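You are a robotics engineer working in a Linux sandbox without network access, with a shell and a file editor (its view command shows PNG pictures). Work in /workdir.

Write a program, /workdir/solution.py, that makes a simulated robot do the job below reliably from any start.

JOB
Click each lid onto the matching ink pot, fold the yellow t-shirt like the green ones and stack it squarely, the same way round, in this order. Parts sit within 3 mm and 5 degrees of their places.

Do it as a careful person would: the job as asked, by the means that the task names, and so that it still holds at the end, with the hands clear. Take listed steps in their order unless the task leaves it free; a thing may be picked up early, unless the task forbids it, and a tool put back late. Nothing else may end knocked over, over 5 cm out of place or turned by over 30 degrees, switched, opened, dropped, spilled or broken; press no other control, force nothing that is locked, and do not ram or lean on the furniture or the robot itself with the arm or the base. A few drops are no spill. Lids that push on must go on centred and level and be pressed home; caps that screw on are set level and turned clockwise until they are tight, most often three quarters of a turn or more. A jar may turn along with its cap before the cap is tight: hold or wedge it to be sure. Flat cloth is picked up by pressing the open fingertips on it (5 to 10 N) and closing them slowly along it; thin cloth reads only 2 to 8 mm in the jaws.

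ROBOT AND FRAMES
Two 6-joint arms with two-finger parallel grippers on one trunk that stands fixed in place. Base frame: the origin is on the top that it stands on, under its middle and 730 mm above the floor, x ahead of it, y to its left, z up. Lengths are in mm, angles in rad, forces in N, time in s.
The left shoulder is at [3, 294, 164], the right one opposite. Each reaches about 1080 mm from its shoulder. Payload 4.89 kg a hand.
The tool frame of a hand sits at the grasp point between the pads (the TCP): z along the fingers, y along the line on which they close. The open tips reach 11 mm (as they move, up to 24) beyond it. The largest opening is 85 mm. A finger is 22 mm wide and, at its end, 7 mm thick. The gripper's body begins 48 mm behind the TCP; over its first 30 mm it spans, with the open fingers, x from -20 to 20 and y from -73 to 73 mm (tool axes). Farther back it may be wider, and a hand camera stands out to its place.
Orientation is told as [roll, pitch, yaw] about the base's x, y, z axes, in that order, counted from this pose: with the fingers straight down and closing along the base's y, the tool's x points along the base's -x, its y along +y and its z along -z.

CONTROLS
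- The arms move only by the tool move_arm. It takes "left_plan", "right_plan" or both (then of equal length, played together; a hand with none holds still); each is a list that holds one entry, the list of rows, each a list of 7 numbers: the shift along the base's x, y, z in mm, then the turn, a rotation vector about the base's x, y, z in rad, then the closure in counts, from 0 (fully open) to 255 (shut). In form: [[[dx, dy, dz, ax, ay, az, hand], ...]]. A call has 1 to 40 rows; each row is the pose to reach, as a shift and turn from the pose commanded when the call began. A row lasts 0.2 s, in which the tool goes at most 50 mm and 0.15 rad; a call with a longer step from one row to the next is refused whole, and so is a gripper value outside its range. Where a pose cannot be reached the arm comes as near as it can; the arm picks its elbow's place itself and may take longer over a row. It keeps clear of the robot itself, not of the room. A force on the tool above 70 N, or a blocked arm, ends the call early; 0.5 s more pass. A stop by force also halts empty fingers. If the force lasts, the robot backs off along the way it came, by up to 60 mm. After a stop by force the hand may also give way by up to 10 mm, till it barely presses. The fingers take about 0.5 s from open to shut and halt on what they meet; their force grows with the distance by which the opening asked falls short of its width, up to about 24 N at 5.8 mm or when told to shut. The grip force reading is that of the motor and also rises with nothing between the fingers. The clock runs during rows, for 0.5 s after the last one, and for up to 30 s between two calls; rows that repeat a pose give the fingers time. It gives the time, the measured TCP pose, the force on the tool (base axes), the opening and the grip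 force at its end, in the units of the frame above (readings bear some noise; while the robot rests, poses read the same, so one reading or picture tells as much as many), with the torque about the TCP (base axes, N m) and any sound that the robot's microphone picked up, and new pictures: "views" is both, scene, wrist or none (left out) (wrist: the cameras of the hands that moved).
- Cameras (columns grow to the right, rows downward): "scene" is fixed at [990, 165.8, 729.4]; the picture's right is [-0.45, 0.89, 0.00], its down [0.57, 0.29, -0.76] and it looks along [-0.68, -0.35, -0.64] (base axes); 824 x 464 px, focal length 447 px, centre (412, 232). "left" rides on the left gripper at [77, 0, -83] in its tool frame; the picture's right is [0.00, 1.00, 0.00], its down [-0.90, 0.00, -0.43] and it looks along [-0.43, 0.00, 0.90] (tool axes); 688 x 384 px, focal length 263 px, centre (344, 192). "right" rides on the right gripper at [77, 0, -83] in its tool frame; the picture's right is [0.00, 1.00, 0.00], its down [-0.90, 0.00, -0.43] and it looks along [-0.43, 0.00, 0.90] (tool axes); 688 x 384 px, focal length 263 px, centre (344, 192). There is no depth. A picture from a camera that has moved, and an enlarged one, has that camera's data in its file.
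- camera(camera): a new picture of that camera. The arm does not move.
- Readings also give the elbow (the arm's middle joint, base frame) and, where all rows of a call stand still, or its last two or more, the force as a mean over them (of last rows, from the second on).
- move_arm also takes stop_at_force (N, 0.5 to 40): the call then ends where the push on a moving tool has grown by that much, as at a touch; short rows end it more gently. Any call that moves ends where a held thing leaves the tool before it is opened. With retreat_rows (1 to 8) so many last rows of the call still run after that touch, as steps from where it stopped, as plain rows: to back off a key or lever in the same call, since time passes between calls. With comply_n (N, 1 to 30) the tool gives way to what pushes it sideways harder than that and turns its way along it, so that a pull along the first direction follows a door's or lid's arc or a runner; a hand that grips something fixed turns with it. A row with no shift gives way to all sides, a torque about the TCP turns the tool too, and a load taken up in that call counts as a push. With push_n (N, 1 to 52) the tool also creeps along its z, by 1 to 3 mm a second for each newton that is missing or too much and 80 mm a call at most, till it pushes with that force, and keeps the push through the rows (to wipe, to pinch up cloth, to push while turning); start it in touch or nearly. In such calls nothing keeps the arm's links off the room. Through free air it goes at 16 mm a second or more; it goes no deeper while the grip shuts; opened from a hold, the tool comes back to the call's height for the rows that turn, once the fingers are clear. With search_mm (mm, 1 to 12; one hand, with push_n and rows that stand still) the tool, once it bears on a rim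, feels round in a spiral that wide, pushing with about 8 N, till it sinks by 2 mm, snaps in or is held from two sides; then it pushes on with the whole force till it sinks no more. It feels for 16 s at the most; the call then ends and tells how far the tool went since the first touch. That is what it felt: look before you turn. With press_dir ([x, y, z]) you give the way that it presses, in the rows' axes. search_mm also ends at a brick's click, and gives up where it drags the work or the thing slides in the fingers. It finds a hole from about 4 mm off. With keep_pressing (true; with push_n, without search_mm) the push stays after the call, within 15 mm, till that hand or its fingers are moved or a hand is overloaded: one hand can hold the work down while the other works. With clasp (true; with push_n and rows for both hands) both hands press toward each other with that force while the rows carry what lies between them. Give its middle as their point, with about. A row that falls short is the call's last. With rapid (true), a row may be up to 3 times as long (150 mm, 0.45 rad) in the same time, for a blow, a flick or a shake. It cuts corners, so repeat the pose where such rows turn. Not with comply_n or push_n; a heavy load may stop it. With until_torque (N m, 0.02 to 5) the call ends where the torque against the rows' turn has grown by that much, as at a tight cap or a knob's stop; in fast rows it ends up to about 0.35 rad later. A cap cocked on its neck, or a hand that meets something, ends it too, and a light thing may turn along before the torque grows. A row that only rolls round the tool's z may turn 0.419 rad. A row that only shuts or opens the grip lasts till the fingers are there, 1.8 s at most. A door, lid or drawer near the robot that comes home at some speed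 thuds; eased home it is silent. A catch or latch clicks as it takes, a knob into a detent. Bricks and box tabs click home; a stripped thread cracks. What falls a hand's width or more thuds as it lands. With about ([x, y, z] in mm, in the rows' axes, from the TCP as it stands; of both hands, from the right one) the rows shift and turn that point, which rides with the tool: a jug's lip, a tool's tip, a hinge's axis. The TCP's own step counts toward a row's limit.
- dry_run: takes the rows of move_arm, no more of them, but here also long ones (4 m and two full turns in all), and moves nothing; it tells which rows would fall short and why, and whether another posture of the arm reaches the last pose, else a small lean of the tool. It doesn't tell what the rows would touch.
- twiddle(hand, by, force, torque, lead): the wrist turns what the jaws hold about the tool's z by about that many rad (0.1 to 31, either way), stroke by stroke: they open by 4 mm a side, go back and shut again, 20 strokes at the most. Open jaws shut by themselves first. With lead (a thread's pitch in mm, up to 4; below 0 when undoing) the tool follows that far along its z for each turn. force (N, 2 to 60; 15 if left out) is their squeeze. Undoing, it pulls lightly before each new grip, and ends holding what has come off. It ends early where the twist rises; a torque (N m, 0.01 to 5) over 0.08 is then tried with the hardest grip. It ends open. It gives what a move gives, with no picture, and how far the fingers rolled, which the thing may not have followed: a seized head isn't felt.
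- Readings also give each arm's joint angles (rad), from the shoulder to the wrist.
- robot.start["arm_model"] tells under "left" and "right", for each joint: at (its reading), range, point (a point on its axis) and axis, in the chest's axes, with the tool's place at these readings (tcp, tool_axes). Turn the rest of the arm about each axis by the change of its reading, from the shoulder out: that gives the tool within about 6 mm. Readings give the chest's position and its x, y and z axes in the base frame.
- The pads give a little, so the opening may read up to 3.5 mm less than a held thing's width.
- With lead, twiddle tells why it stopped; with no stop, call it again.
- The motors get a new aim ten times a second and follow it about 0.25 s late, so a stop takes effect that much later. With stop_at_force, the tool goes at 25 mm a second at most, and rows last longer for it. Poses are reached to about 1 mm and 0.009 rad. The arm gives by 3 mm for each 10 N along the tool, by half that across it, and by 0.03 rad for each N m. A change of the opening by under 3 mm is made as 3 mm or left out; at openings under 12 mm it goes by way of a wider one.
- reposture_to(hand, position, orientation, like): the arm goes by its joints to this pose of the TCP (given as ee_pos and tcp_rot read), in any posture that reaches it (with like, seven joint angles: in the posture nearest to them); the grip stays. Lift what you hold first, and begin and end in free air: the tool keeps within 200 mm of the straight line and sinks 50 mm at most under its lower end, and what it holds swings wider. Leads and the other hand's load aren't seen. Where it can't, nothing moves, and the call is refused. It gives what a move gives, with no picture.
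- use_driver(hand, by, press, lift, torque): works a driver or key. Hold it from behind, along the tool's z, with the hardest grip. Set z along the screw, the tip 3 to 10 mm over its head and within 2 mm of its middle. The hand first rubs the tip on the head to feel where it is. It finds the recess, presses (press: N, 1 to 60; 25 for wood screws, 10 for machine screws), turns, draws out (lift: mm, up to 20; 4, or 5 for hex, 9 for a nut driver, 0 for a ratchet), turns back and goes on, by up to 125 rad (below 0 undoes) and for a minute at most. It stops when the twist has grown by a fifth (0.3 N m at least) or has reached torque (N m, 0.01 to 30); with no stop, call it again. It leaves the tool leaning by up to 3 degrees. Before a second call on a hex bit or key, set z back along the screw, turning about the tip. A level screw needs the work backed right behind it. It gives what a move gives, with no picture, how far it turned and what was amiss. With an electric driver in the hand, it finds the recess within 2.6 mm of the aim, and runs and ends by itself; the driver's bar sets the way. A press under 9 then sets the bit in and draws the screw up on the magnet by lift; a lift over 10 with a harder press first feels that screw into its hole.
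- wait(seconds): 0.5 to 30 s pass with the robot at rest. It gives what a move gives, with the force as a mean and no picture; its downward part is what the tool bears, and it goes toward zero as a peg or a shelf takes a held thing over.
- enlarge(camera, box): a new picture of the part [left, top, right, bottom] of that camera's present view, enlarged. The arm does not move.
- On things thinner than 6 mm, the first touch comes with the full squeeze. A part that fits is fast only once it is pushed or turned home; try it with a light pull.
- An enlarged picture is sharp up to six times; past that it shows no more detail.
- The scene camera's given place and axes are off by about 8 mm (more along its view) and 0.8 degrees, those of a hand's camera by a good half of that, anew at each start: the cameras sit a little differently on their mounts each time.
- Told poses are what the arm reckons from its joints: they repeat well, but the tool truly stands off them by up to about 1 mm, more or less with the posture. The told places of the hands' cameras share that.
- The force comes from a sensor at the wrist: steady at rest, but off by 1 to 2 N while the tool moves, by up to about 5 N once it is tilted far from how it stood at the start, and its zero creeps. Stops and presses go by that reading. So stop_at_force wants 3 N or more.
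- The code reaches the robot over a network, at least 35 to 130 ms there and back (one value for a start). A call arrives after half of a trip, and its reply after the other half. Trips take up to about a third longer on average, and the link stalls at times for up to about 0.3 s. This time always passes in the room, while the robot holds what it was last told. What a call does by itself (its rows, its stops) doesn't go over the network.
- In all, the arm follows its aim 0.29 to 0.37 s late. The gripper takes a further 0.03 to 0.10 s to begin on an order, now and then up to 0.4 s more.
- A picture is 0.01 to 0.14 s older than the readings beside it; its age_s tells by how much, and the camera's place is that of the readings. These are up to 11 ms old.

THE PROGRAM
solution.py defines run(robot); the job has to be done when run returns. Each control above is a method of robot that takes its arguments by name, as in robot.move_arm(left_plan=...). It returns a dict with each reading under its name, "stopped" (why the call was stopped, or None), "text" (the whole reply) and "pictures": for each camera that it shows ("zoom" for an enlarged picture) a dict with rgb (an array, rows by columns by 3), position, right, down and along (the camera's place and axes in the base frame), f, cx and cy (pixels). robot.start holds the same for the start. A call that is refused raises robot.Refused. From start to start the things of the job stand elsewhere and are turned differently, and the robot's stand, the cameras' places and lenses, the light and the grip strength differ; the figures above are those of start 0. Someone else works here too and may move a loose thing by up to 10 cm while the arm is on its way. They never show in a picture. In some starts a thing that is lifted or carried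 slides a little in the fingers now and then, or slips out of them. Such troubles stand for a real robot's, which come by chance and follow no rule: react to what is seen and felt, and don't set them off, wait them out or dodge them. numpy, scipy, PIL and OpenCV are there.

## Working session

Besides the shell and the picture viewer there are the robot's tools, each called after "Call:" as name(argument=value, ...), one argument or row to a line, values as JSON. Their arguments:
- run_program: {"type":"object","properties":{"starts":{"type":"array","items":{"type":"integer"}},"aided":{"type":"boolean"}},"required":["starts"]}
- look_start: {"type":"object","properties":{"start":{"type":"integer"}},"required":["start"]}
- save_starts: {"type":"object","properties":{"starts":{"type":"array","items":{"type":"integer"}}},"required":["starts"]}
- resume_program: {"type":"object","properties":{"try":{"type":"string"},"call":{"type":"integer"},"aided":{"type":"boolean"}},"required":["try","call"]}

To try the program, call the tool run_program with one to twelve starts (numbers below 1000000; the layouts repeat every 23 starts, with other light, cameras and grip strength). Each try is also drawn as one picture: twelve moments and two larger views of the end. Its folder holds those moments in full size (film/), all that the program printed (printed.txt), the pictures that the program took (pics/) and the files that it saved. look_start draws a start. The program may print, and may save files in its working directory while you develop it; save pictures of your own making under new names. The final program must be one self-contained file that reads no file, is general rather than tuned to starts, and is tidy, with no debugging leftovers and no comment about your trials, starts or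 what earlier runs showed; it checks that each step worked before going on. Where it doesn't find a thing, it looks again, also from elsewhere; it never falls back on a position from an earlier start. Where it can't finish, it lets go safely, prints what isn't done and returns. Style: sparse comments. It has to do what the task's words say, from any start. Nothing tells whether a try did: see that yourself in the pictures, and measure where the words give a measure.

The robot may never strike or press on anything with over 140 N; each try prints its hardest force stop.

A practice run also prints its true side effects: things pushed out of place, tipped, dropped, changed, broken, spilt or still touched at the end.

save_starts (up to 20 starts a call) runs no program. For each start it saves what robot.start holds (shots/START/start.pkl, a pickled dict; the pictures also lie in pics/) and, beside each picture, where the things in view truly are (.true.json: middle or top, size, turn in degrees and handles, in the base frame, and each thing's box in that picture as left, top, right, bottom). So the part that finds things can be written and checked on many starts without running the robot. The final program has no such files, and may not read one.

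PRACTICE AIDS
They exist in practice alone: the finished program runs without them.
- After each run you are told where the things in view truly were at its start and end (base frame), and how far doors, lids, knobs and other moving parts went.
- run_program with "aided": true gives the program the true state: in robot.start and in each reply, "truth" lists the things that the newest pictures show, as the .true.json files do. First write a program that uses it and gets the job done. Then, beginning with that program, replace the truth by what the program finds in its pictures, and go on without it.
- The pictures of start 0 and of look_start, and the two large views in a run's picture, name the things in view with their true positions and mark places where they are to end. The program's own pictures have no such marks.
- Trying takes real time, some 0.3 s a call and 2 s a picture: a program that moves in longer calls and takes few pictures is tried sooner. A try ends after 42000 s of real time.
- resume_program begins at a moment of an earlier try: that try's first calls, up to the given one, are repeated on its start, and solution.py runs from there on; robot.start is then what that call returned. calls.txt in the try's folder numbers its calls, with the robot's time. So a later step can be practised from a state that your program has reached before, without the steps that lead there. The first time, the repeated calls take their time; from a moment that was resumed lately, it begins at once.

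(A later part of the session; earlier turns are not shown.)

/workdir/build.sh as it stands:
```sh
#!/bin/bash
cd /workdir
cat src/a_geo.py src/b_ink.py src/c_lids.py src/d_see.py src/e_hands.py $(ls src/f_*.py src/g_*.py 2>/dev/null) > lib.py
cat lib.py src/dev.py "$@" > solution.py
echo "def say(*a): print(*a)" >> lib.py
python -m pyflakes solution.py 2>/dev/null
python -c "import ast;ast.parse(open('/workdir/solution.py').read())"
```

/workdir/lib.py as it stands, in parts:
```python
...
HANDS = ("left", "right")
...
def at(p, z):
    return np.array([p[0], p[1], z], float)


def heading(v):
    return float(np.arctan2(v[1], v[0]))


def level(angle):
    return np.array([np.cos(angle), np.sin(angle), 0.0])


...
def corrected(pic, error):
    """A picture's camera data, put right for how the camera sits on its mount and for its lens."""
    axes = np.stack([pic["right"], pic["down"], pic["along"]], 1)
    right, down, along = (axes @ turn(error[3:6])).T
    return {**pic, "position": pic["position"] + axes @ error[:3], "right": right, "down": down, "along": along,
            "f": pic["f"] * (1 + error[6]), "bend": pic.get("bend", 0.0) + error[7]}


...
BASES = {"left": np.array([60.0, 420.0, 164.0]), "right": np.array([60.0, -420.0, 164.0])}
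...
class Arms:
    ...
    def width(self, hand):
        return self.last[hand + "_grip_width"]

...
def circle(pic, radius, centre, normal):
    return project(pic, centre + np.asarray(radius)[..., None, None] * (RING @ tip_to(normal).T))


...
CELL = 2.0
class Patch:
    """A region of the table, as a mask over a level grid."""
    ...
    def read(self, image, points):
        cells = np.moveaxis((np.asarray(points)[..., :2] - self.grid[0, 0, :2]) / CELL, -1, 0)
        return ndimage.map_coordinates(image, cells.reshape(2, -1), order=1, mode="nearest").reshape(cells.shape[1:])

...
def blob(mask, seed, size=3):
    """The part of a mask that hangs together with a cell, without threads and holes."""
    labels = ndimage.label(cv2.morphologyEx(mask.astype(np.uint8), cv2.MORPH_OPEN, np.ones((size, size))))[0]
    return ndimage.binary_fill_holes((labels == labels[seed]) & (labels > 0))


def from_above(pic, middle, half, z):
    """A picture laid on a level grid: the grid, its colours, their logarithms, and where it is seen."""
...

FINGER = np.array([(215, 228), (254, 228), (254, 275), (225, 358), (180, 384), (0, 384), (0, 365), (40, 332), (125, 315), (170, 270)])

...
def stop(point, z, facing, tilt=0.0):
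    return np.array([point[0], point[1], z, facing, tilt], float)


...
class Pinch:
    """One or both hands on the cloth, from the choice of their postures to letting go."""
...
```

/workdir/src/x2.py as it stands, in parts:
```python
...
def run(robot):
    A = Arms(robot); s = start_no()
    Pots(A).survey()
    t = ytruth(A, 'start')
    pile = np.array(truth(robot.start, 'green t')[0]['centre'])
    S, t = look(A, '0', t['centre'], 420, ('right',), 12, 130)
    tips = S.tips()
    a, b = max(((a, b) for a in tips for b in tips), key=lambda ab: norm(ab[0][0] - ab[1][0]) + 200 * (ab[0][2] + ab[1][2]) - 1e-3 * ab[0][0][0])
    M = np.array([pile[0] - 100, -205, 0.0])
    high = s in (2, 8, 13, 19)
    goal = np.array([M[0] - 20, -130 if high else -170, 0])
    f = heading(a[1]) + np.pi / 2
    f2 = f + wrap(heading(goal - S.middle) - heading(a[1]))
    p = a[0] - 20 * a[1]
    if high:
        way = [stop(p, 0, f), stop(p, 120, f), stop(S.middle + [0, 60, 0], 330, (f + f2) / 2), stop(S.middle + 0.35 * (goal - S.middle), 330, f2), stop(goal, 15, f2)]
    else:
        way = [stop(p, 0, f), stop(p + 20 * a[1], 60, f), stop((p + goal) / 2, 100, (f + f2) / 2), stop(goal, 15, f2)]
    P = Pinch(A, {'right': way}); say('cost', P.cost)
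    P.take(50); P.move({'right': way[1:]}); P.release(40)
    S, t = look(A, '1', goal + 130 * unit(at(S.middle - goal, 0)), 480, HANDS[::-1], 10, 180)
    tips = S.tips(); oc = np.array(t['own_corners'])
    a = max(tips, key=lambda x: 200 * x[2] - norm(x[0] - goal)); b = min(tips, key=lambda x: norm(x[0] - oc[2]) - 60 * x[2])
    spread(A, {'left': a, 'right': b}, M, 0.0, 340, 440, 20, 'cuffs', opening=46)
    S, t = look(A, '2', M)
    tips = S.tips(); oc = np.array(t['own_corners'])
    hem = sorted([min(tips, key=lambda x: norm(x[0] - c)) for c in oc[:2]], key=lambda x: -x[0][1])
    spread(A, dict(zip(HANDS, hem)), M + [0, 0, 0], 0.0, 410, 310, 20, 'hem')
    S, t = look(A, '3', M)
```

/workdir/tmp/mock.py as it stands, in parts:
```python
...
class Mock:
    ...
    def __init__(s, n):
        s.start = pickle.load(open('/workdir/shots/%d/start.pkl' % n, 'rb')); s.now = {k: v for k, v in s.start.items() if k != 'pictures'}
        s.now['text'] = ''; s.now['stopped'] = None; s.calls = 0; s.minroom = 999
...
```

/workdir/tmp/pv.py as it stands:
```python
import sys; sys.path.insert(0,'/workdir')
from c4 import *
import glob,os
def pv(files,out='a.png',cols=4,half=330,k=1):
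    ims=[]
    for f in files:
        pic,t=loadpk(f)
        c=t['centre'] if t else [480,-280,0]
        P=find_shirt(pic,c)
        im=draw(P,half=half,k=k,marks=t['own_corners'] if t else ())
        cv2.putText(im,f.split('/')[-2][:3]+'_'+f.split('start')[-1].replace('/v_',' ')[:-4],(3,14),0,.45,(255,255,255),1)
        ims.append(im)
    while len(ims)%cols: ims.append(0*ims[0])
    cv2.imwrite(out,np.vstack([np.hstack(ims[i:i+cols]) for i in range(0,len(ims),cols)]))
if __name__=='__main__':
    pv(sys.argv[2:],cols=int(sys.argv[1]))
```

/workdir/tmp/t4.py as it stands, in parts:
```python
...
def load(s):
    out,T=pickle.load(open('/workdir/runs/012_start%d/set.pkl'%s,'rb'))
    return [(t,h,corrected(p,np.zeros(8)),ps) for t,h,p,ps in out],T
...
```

View /workdir/tmp/b.png

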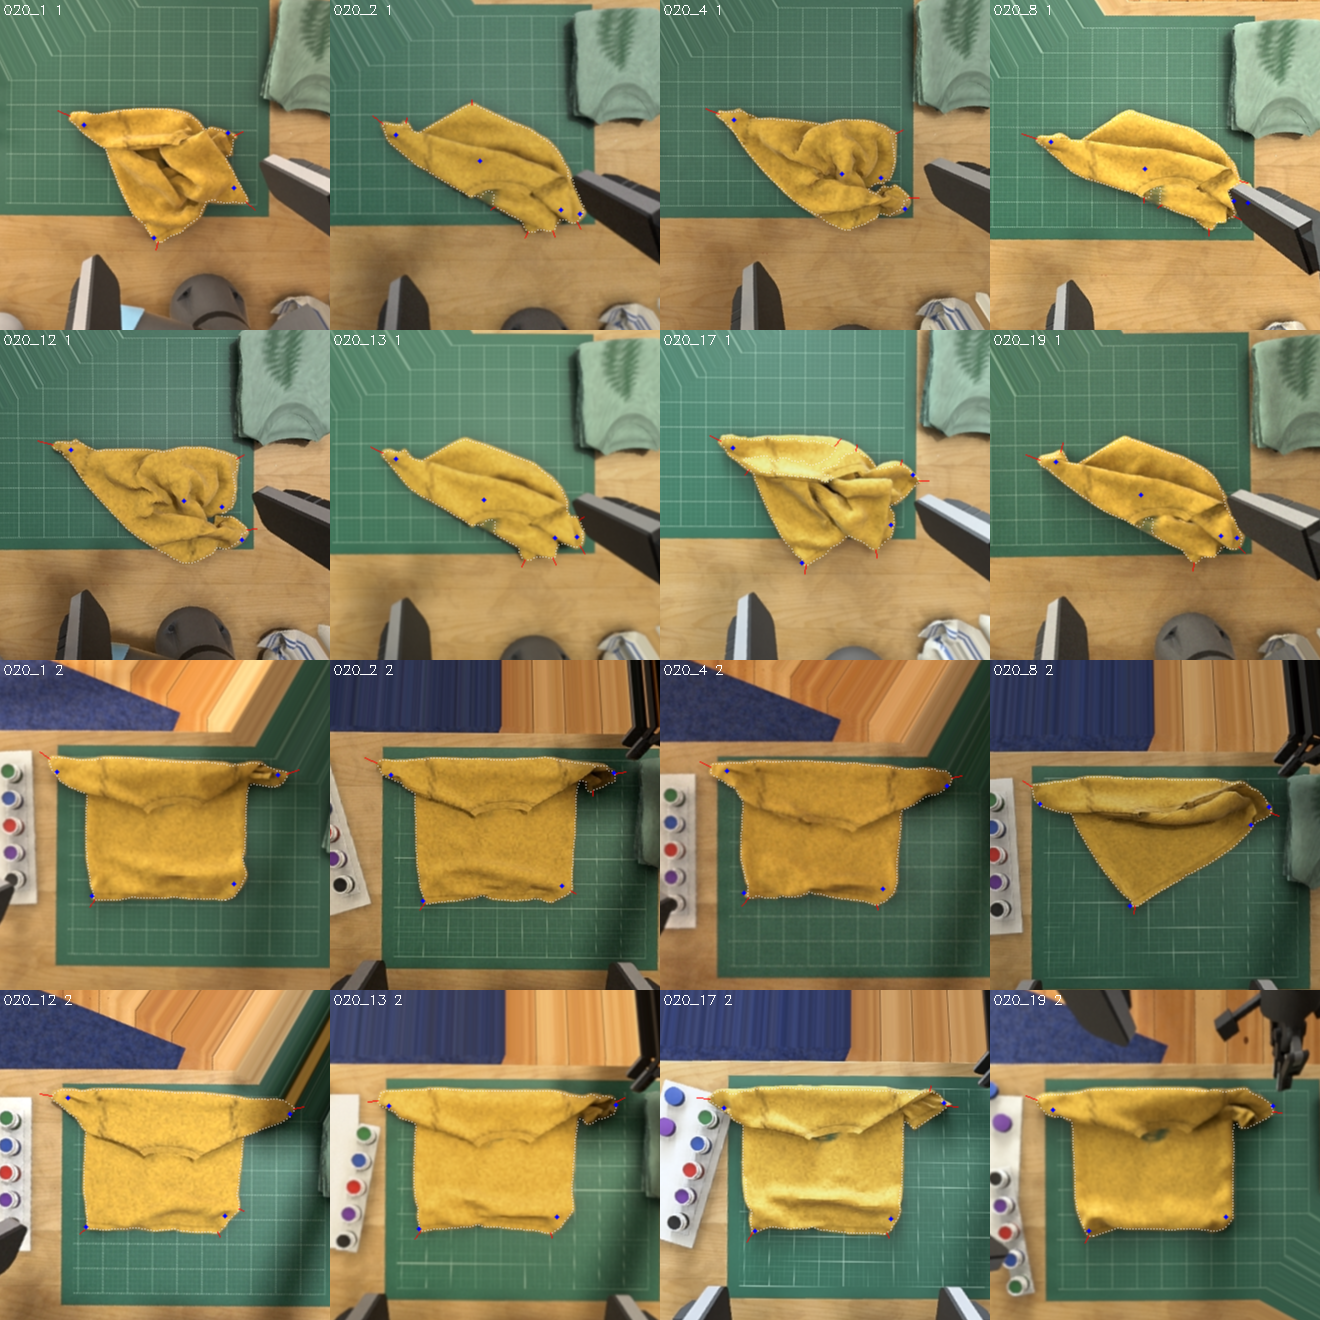

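View /workdir/tmp/a.png

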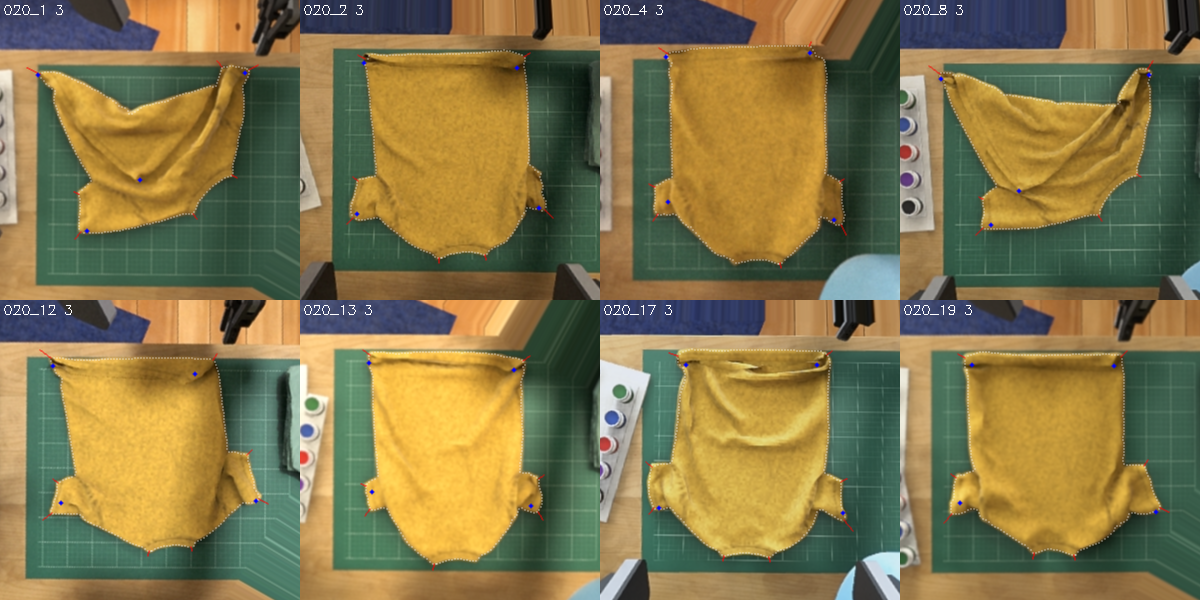

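```bash
cd /workdir/tmp && python - <<'E'
import cv2, numpy as np
rows=[]
for tag in ('cuffs','hem'):
    ims=[]
    for s in (1,2,4,13,17,19):
        im=cv2.imread('../runs/020_start%d/s_%s.png'%(s,tag)); f=im.astype(np.float32)
        b,g,r=np.log(cv2.GaussianBlur(f,None,2)+8).transpose(2,0,1); y=cv2.GaussianBlur(g-b-1.2*abs(r-g-.15),None,25)
        j,i=np.unravel_index(y.argmax(),y.shape)
        ims.append(cv2.getRectSubPix(im,(400,300),(float(i),float(j))))
    rows+= [np.hstack(ims[:3]),np.hstack(ims[3:])]
cv2.imwrite('a.png',np.vstack(rows))
E
```

```text
(no output)
```

View /workdir/tmp/a.png

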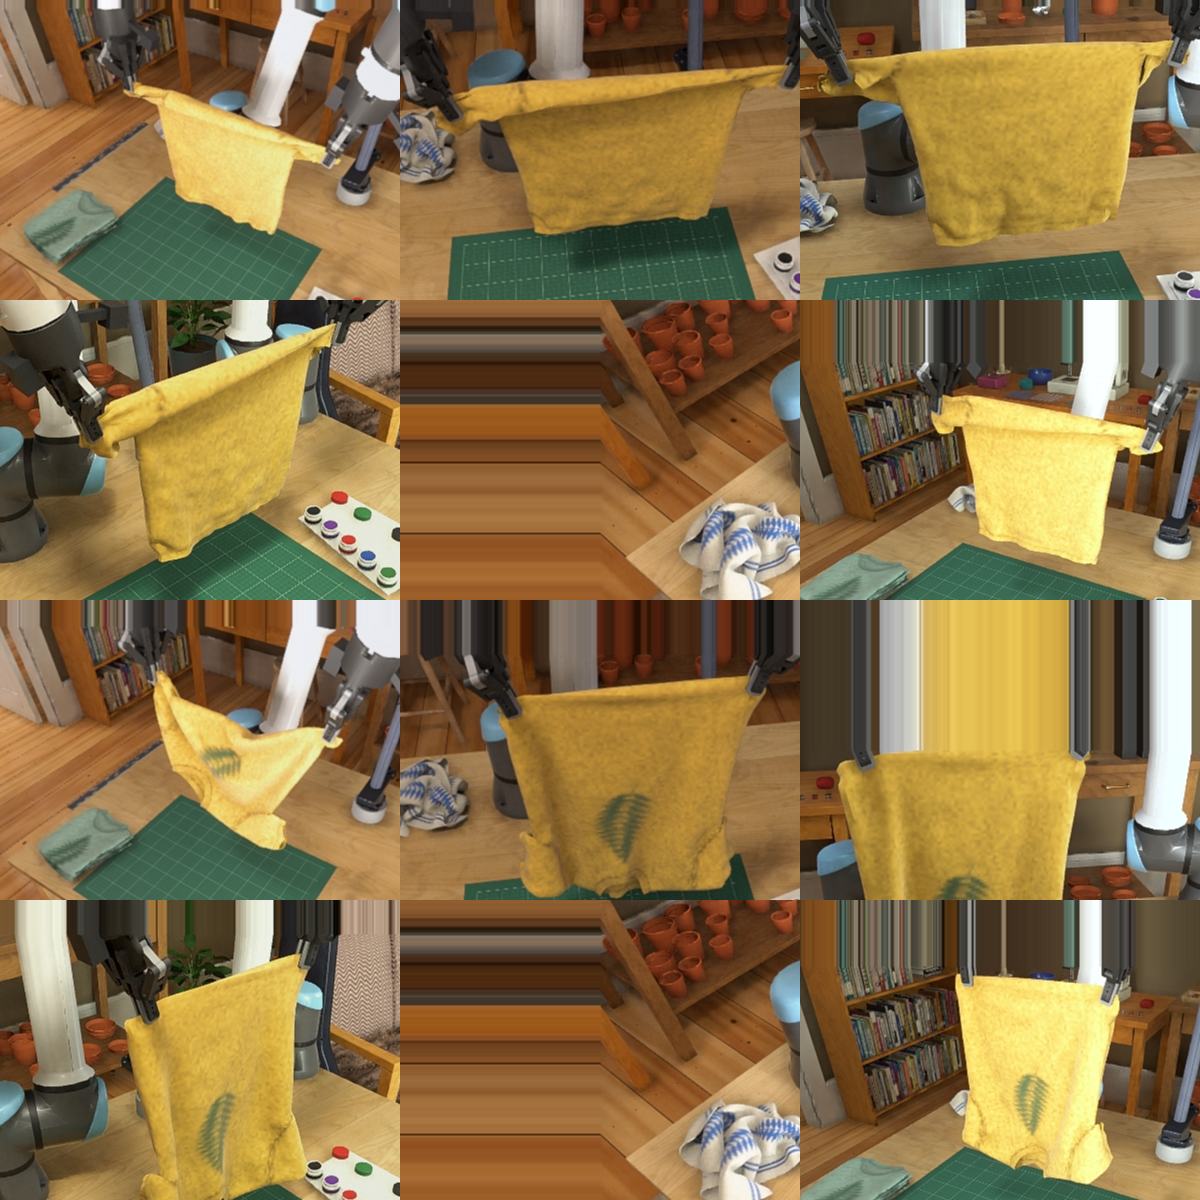

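```bash
cd /workdir
python - <<'E'
s=open('src/d_see.py').read()
new='''def rectangle(points):
    """The smallest rectangle round some points: its middle, the direction of its long side, its length and width."""
    middle, size, angle = cv2.minAreaRect(points[:, :2].astype(np.float32))
    return at(middle, 0), np.radians(angle + 90 * (size[1] > size[0])), max(size), min(size)


def find_mat(pic, middle=(480, -230), half=560):
    """The green cutting mat in a picture, or None."""
    grid, rgb, (r, g, b), seen = from_above(pic, middle, half, 0.0)
    green = cv2.medianBlur(np.minimum(g - r, 3 * (g - b) + 0.3).astype(np.float32), 5) * seen
    broad = cv2.GaussianBlur(np.clip(green, 0, 1), None, 25)
    seed = np.unravel_index(broad.argmax(), broad.shape)
    mask = blob(green > 0.55 * broad[seed], seed, 7)
    return Patch(mask, grid, rgb) if broad[seed] > 0.2 and mask.sum() * CELL ** 2 > 90000 else None


FINGER ='''
s=s.replace("FINGER =",new,1)
open('src/d_see.py','w').write(s)
E
./build.sh src/x2.py; cd tmp; cat c1.py | head -20; cat > lay.py <<'E'
from c1 import *
import json
L={}; ims=[]
for s in range(23):
    st=pickle.load(open('/workdir/shots/%d/start.pkl'%s,'rb')); pic=corrected({a:(np.array(b) if isinstance(b,list) else b) for a,b in st['pictures']['scene'].items()},np.zeros(8))
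    import glob
    T=json.load(open(glob.glob('/workdir/shots/%d/pics/*scene*.true.json'%s)[0]))['things']
    M=find_mat(pic); m,a,l,w=rectangle(M.outline)
    g=lambda n:[t for t in T if n in t['name']]
    pile=max(g('green t'),key=lambda t:t['centre'][2]); strip=g('strip')[0]; ink=g('inking')[0]; y=g('yellow')[0]
    L[s]=dict(mat=(m,a,l,w),pile=(np.array(pile['centre']),np.radians(pile['yaw']-90)),strip=(np.array(strip['centre']),np.radians(strip['yaw']-90)),ink=(np.array(ink['centre']),np.radians(ink['yaw']-90),ink.get('size')),heap=np.array(y['centre']),oc=np.array(y['own_corners']))
    print(s,m[:2].round(),round(np.degrees(a)%180),round(l),round(w),'pile',pile['centre'][:2],pile['yaw'],'strip',strip['centre'][:2],strip['yaw'])
    grid,rgb,_,seen=from_above(pic,(450,-250),560,0); im=np.ascontiguousarray(rgb[...,::-1]*seen[...,None])
    px=lambda p:(((np.array(p)[...,:2]-grid[0,0,:2])/CELL)[...,::-1]).astype(np.int32)
    u,v=level(a),level(a+np.pi/2)
    cv2.polylines(im,[px([m+i*u*l/2+j*v*w/2 for i,j in((1,1),(1,-1),(-1,-1),(-1,1))])],True,(0,0,255),2)
    for h in HANDS: cv2.circle(im,tuple(px(BASES[h]).tolist()),35,(255,0,255),2)
    cv2.circle(im,tuple(px([0,0]).tolist()),20,(255,0,255),2)
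    im=cv2.resize(im[::-1,::-1],None,fx=.45,fy=.45,interpolation=cv2.INTER_AREA); cv2.putText(im,str(s),(3,16),0,.6,(255,255,255),2); ims.append(im)
pickle.dump(L,open('layouts.pkl','wb')); print(ink)
ims.append(0*im); cv2.imwrite('a.png',np.vstack([np.hstack(ims[i:i+6]) for i in range(0,24,6)]))
E
python lay.py
```

```text
import sys; sys.path.insert(0,'/workdir')
from lib import *
import pickle,json,glob
np.set_printoptions(precision=2,suppress=True,linewidth=200)
def shot(s):
    st=pickle.load(open('/workdir/shots/%d/start.pkl'%s,'rb')); T={}
    for f in glob.glob('/workdir/shots/%d/pics/*.true.json'%s):
        for t in json.load(open(f))['things']:
            if t['name'] not in T or t['centre'][2]>T[t['name']]['centre'][2]: T[t['name']]=t
    return {k:corrected({a:(np.array(b) if isinstance(b,list) else b) for a,b in p.items()},np.zeros(8)) for k,p in st['pictures'].items()},T
if __name__=='__main__':
  for s in range(26):
    P,T=shot(s); c=np.array(T['yellow t-shirt']['centre']); line=''
    for cam in ('right','scene'):
        pic=P[cam]; g=plan_grid(c,(35,35),3,70); px=project(pic,g)
        if not inside(pic,px).all(): line+=' '*76; continue
        h,sa,v=hsv(sample(pic['rgb'],px))
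        ring=project(pic,at(c,0)+170*RING); ok=inside(pic,ring)
        H,S,V=hsv(sample(pic['rgb'],ring[None])); w=ok&(H[0]<50)&(H[0]>15)&(V[0]>.3)
        line+=' %s h%s s%s | wood h%s s%s'%(cam[0],np.percentile(h,[5,50,95]).round(0),np.percentile(sa,[5,50]),np.percentile(H[0][w],[50,90]).round(0) if w.any() else '',np.percentile(S[0][w],[50,90]) if w.any() else '')
0 [ 354. -270.] 90 560 452 pile [463.0, -613.0] 87.0 strip [421.0, 100.0] 91.0
1 [ 464. -280.] 90 564 448 pile [564.0, -623.0] 83.0 strip [530.0, 91.0] 93.0
2 [ 512. -250.] 91 560 450 pile [611.0, -579.0] 93.0 strip [571.0, 111.0] 107.0
3 [ 375. -238.] 89 571 457 pile [481.0, -642.0] 92.0 strip [255.0, 85.0] -92.0
4 [ 570. -252.] 90 568 456 pile [671.0, -627.0] 94.0 strip [607.0, 89.0] 90.0Traceback (most recent call last):
  File "/workdir/tmp/lay.py", line 10, in <module>
    pile=max(g('green t'),key=lambda t:t['centre'][2]); strip=g('strip')[0]; ink=g('inking')[0]; y=g('yellow')[0]
                                                                                 ~~~~~~~~~~~^^^
IndexError: list index out of range
```

View /workdir/tmp/a.png

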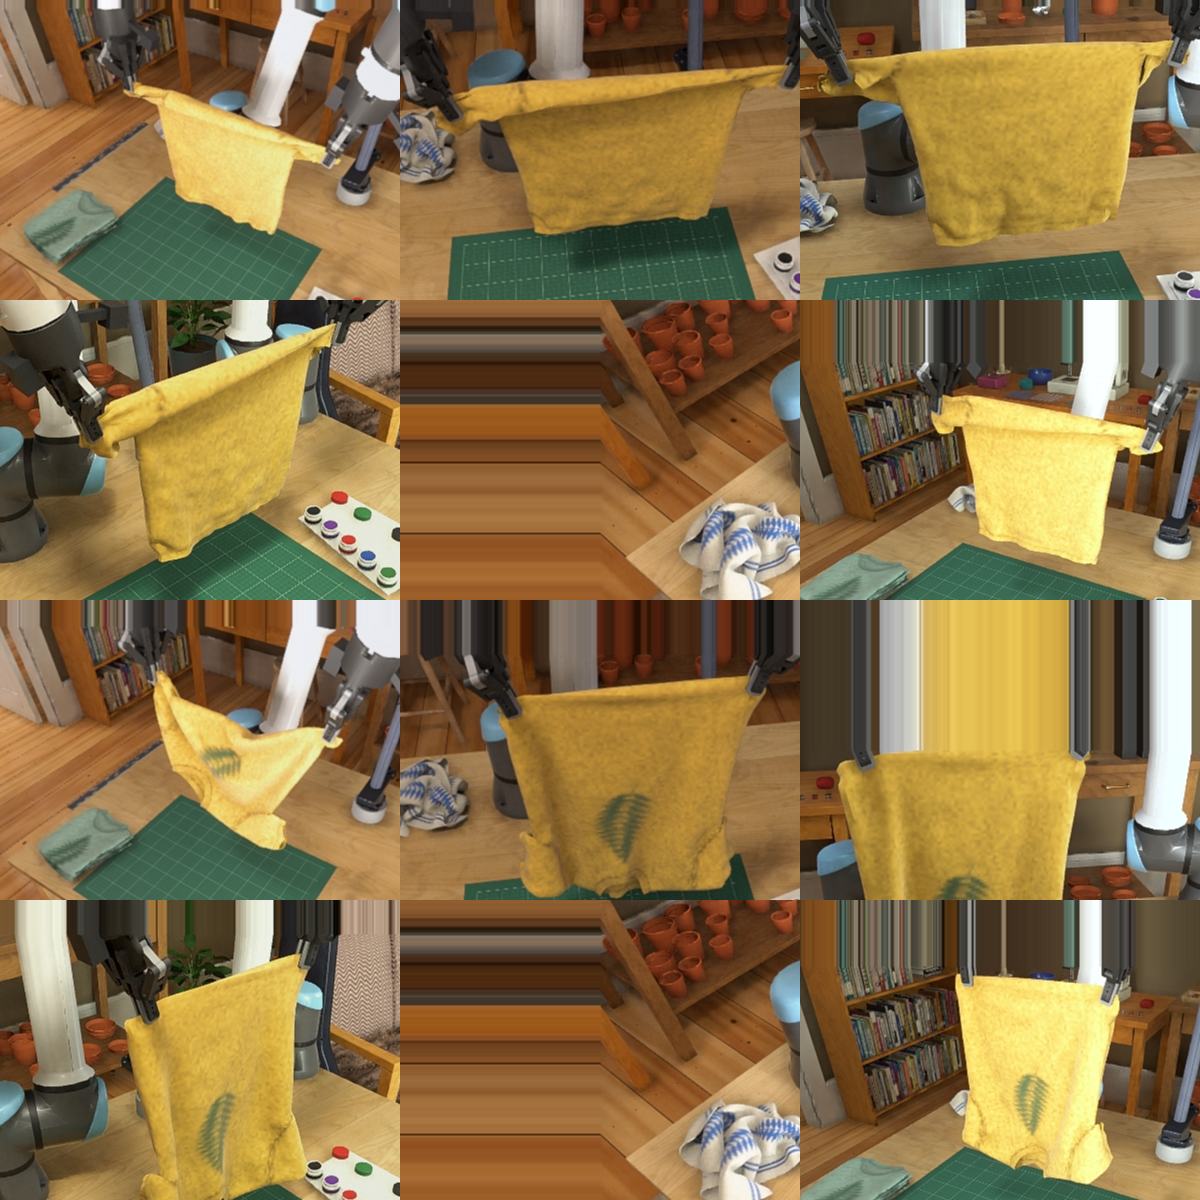

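```bash
cd /workdir/tmp && sed -i "s/T=json.load(open(glob.glob('\/workdir\/shots\/%d\/pics\/\*scene\*.true.json'%s)\[0\]))\['things'\]/T=list(shot(s)[1].values())/; s/ink=g('inking')\[0\]/ink=(g('inking')+[strip])[0]/" lay.py && python lay.py | cut -c1-260
```

```text
0 [ 354. -270.] 90 560 452 pile [463.0, -613.0] 87.0 strip [421.0, 100.0] 91.0
1 [ 464. -280.] 90 564 448 pile [564.0, -623.0] 83.0 strip [530.0, 91.0] 93.0
2 [ 512. -250.] 91 560 450 pile [611.0, -579.0] 93.0 strip [571.0, 111.0] 107.0
3 [ 375. -238.] 89 571 457 pile [481.0, -642.0] 92.0 strip [255.0, 85.0] -92.0
4 [ 570. -252.] 90 568 456 pile [671.0, -627.0] 94.0 strip [607.0, 89.0] 90.0
5 [ 439. -128.] 135 556 448 pile [735.0, -296.0] 135.0 strip [185.0, 65.0] 101.0
6 [ 586. -279.] 90 550 440 pile [663.0, -622.0] 97.0 strip [613.0, 102.0] 84.0
7 [ 537. -298.] 90 572 446 pile [613.0, -605.0] 89.0 strip [579.0, 74.0] 100.0
8 [ 571. -259.] 90 550 438 pile [663.0, -575.0] 92.0 strip [618.0, 74.0] 94.0Traceback (most recent call last):
  File "/workdir/tmp/lay.py", line 10, in <module>
    pile=max(g('green t'),key=lambda t:t['centre'][2]); strip=g('strip')[0]; ink=(g('inking')+[strip])[0]; y=g('yellow')[0]
ValueError: max() iterable argument is empty
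```

View /workdir/tmp/a.png

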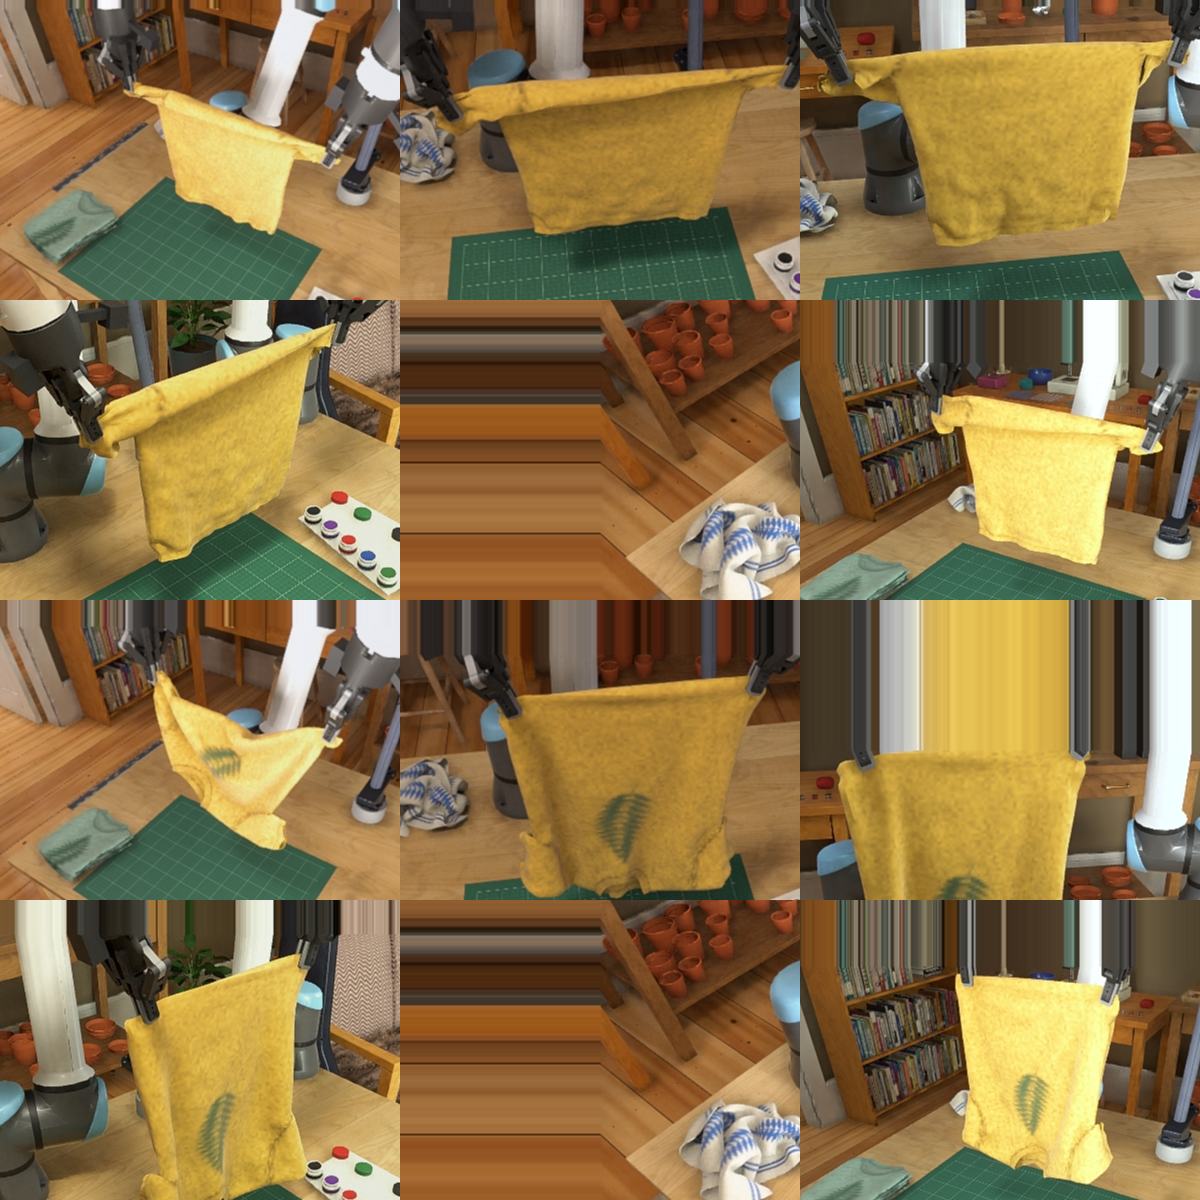

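```bash
cd /workdir/tmp && sed -i "s/pile=max(g('green t'),key=lambda t:t\['centre'\]\[2\])/pile=(g('green t')+[dict(centre=[m[0]+95,-610,31],yaw=90.01)])[0]/" lay.py && rm a.png && python lay.py | cut -c1-260 | tail -15
```

```text
9 [ 579. -267.] 90 558 446 pile [np.float64(674.0), -610] 90.01 strip [683.0, 73.0] -82.0
10 [ 376. -257.] 91 553 441 pile [473.0, -608.0] 92.0 strip [483.0, 113.0] -86.0
11 [ 469. -254.] 90 550 444 pile [560.0, -557.0] 94.0 strip [527.0, 98.0] 90.0
12 [ 494. -251.] 90 545 434 pile [569.0, -590.0] 93.0 strip [515.0, 108.0] 90.0
13 [ 534. -256.] 90 550 438 pile [610.0, -588.0] 94.0 strip [527.0, 63.0] 80.0
14 [ 556. -266.] 91 564 451 pile [666.0, -616.0] 98.0 strip [669.0, 67.0] 75.0
15 [396. -68.] 136 550 439 pile [684.0, -250.0] 136.0 strip [112.0, 166.0] 147.0
16 [453. -65.] 136 564 449 pile [744.0, -221.0] 142.0 strip [143.0, 140.0] -44.0
17 [ 568. -268.] 90 548 440 pile [663.0, -640.0] 89.0 strip [608.0, 71.0] 74.0
18 [ 574. -262.] 90 552 444 pile [670.0, -632.0] 90.0 strip [674.0, 120.0] 71.0
19 [ 473. -264.] 90 560 446 pile [559.0, -629.0] 95.0 strip [393.0, 76.0] -80.0
20 [ 412. -266.] 90 556 448 pile [513.0, -621.0] 87.0 strip [368.0, 100.0] -78.0
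21 [ 572. -248.] 90 563 453 pile [670.0, -615.0] 88.0 strip [577.0, 72.0] -107.0
22 [ 565. -264.] 89 541 434 pile [np.float64(659.8570556640625), -610] 90.01 strip [675.0, 71.0] 94.0
{'name': 'inking mat', 'centre': [623.0, 132.0, 3.0], 'size': [150.0, 310.0, 6.0], 'yaw': 89.0, 'tilt': 0, 'foot_top_z': [0.0, 6.0], 'box': [347, 294, 471, 402]}
```

View /workdir/tmp/a.png

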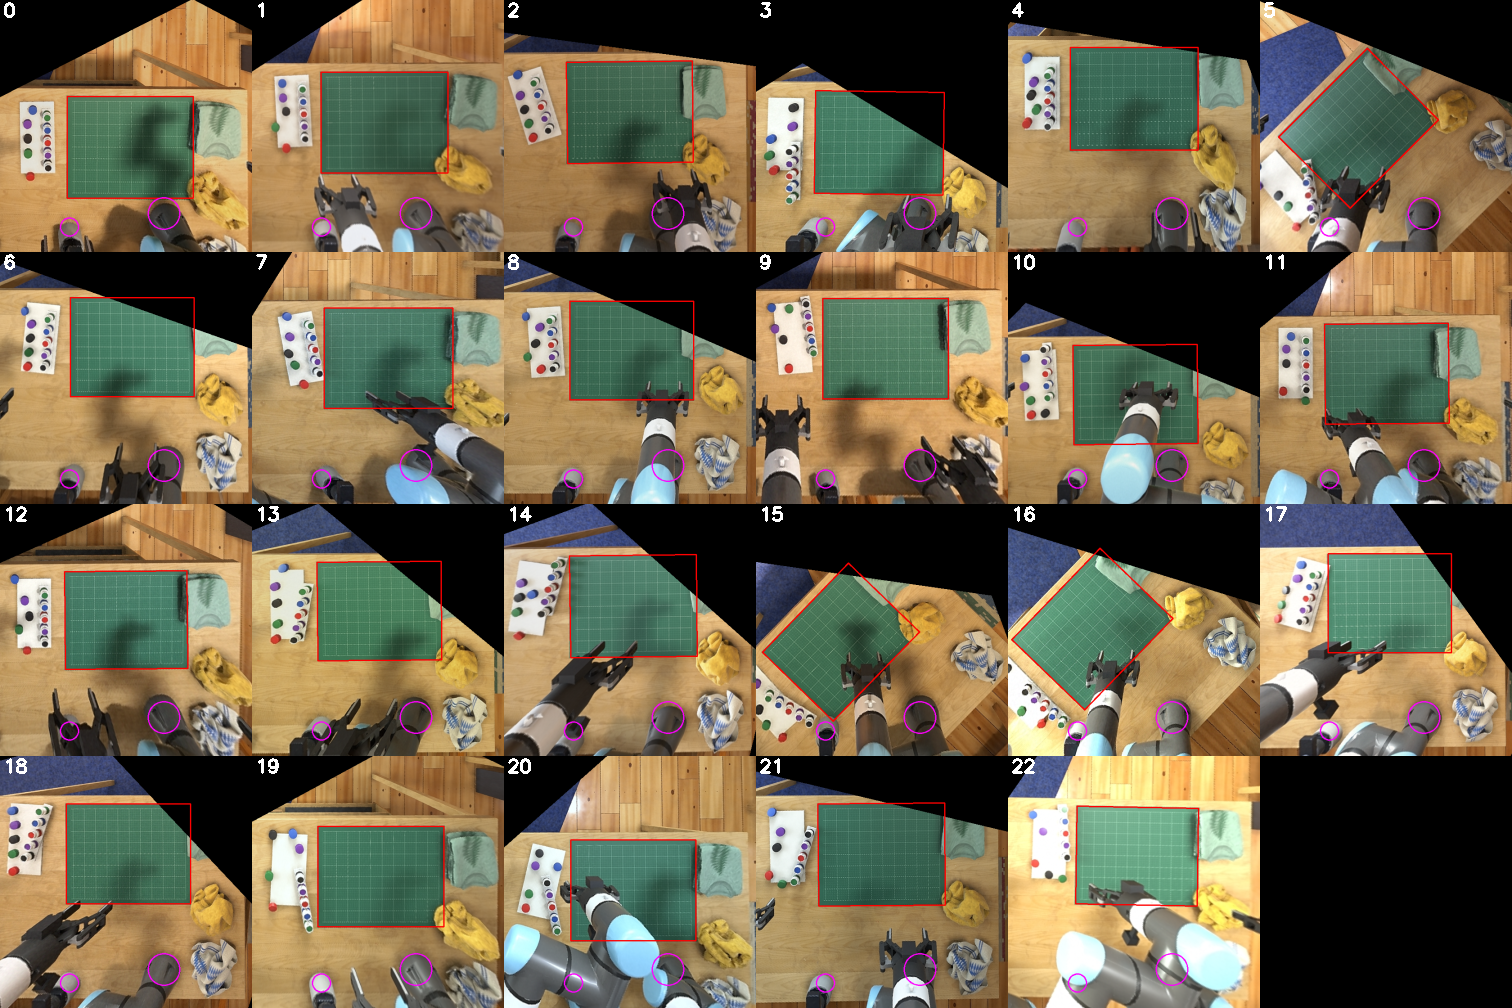

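```bash
cd /workdir/tmp && cat > km.py <<'E'
from mock import *
import time
A=Arms(Mock(2))
def arc(p,q,f,h,tilt=0.3):
    return [stop(p,0,f),stop((p+q)/2,h,f,tilt/2),stop(q,15,f,tilt)]
def best(w1,w2,inward=0.0):
    c=[Pinch(A,dict(zip(hs,(w1,w2))),inward).cost for hs in (HANDS,HANDS[::-1])]
    return min(c)
def costs(c,ang):
    a,n=level(ang),level(ang+np.pi/2); c=at(c,0); out=[]
    for s in (1,-1):
        f=heading(-s*n)
        out.append(best(arc(c+108*a+s*212*n,c+108*a-s*28*n,f,90),arc(c-190*a+s*143*n,c-190*a+s*41*n,f,45)))
    out.append(best(*[arc(c-195*a+s*70*n,c+185*a+s*70*n,ang,130) for s in (1,-1)]))
    return out
import sys
for cx,cy in eval(sys.argv[1]):
    print(cx,cy,end=': ')
    for d in list(range(120,241,15)):
        print(d,'/'.join('%.0f'%min(v,99) if v<99 else '-' for v in costs((cx,cy),np.radians(d))),end='  ')
    print(flush=True)
E
(time python km.py "[(380,-150),(380,-220),(470,-200),(570,-200)]") 2>&1 | head -8 & python km.py "[(430,-60),(420,-180),(520,-240),(470,-120)]"; wait
```

```text
430 -60: 120 0/0/2  135 0/0/2  150 0/0/2  165 0/0/1  180 0/0/3  195 0/0/5  210 0/0/2  225 0/0/2  240 0/0/4  
420 -180: 120 -/0/3  135 6/0/3  150 5/0/3  165 2/0/5  180 1/0/-  195 0/0/-  210 0/0/-  225 0/0/-  240 0/0/-  
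520 -240: 120 1/0/-  135 4/0/-  150 1/0/-  165 3/0/2  180 -/0/4  195 -/0/3  210 -/0/-  225 -/0/-  240 0/0/-  
380 -150: 120 -/0/3  135 5/0/3  150 -/0/2  165 3/0/3  180 1/0/4  195 0/0/7  210 0/0/-  225 0/0/-  240 0/0/-  
380 -220: 120 -/0/-  135 10/1/2  150 -/2/3  165 -/3/-  180 1/1/-  195 1/0/-  210 0/0/-  225 0/0/-  240 0/1/-  
470 -200: 120 -/0/-  135 -/0/-  150 6/0/3  165 1/0/4  180 2/0/-  195 2/0/-  210 1/0/-  225 0/0/-  240 0/0/-  
570 -200: 120 0/0/-  135 0/0/-  150 0/0/-  165 1/0/3  180 2/1/3  195 -/0/1  210 -/0/1  225 -/0/4  240 0/0/4  

real	0m12.072s
user	0m10.747s
sys	0m0.295s
470 -120: 120 0/0/2  135 0/0/2  150 0/0/3  165 1/0/3  180 1/0/3  195 0/0/-  210 0/0/2  225 0/0/3  240 0/0/-  
```

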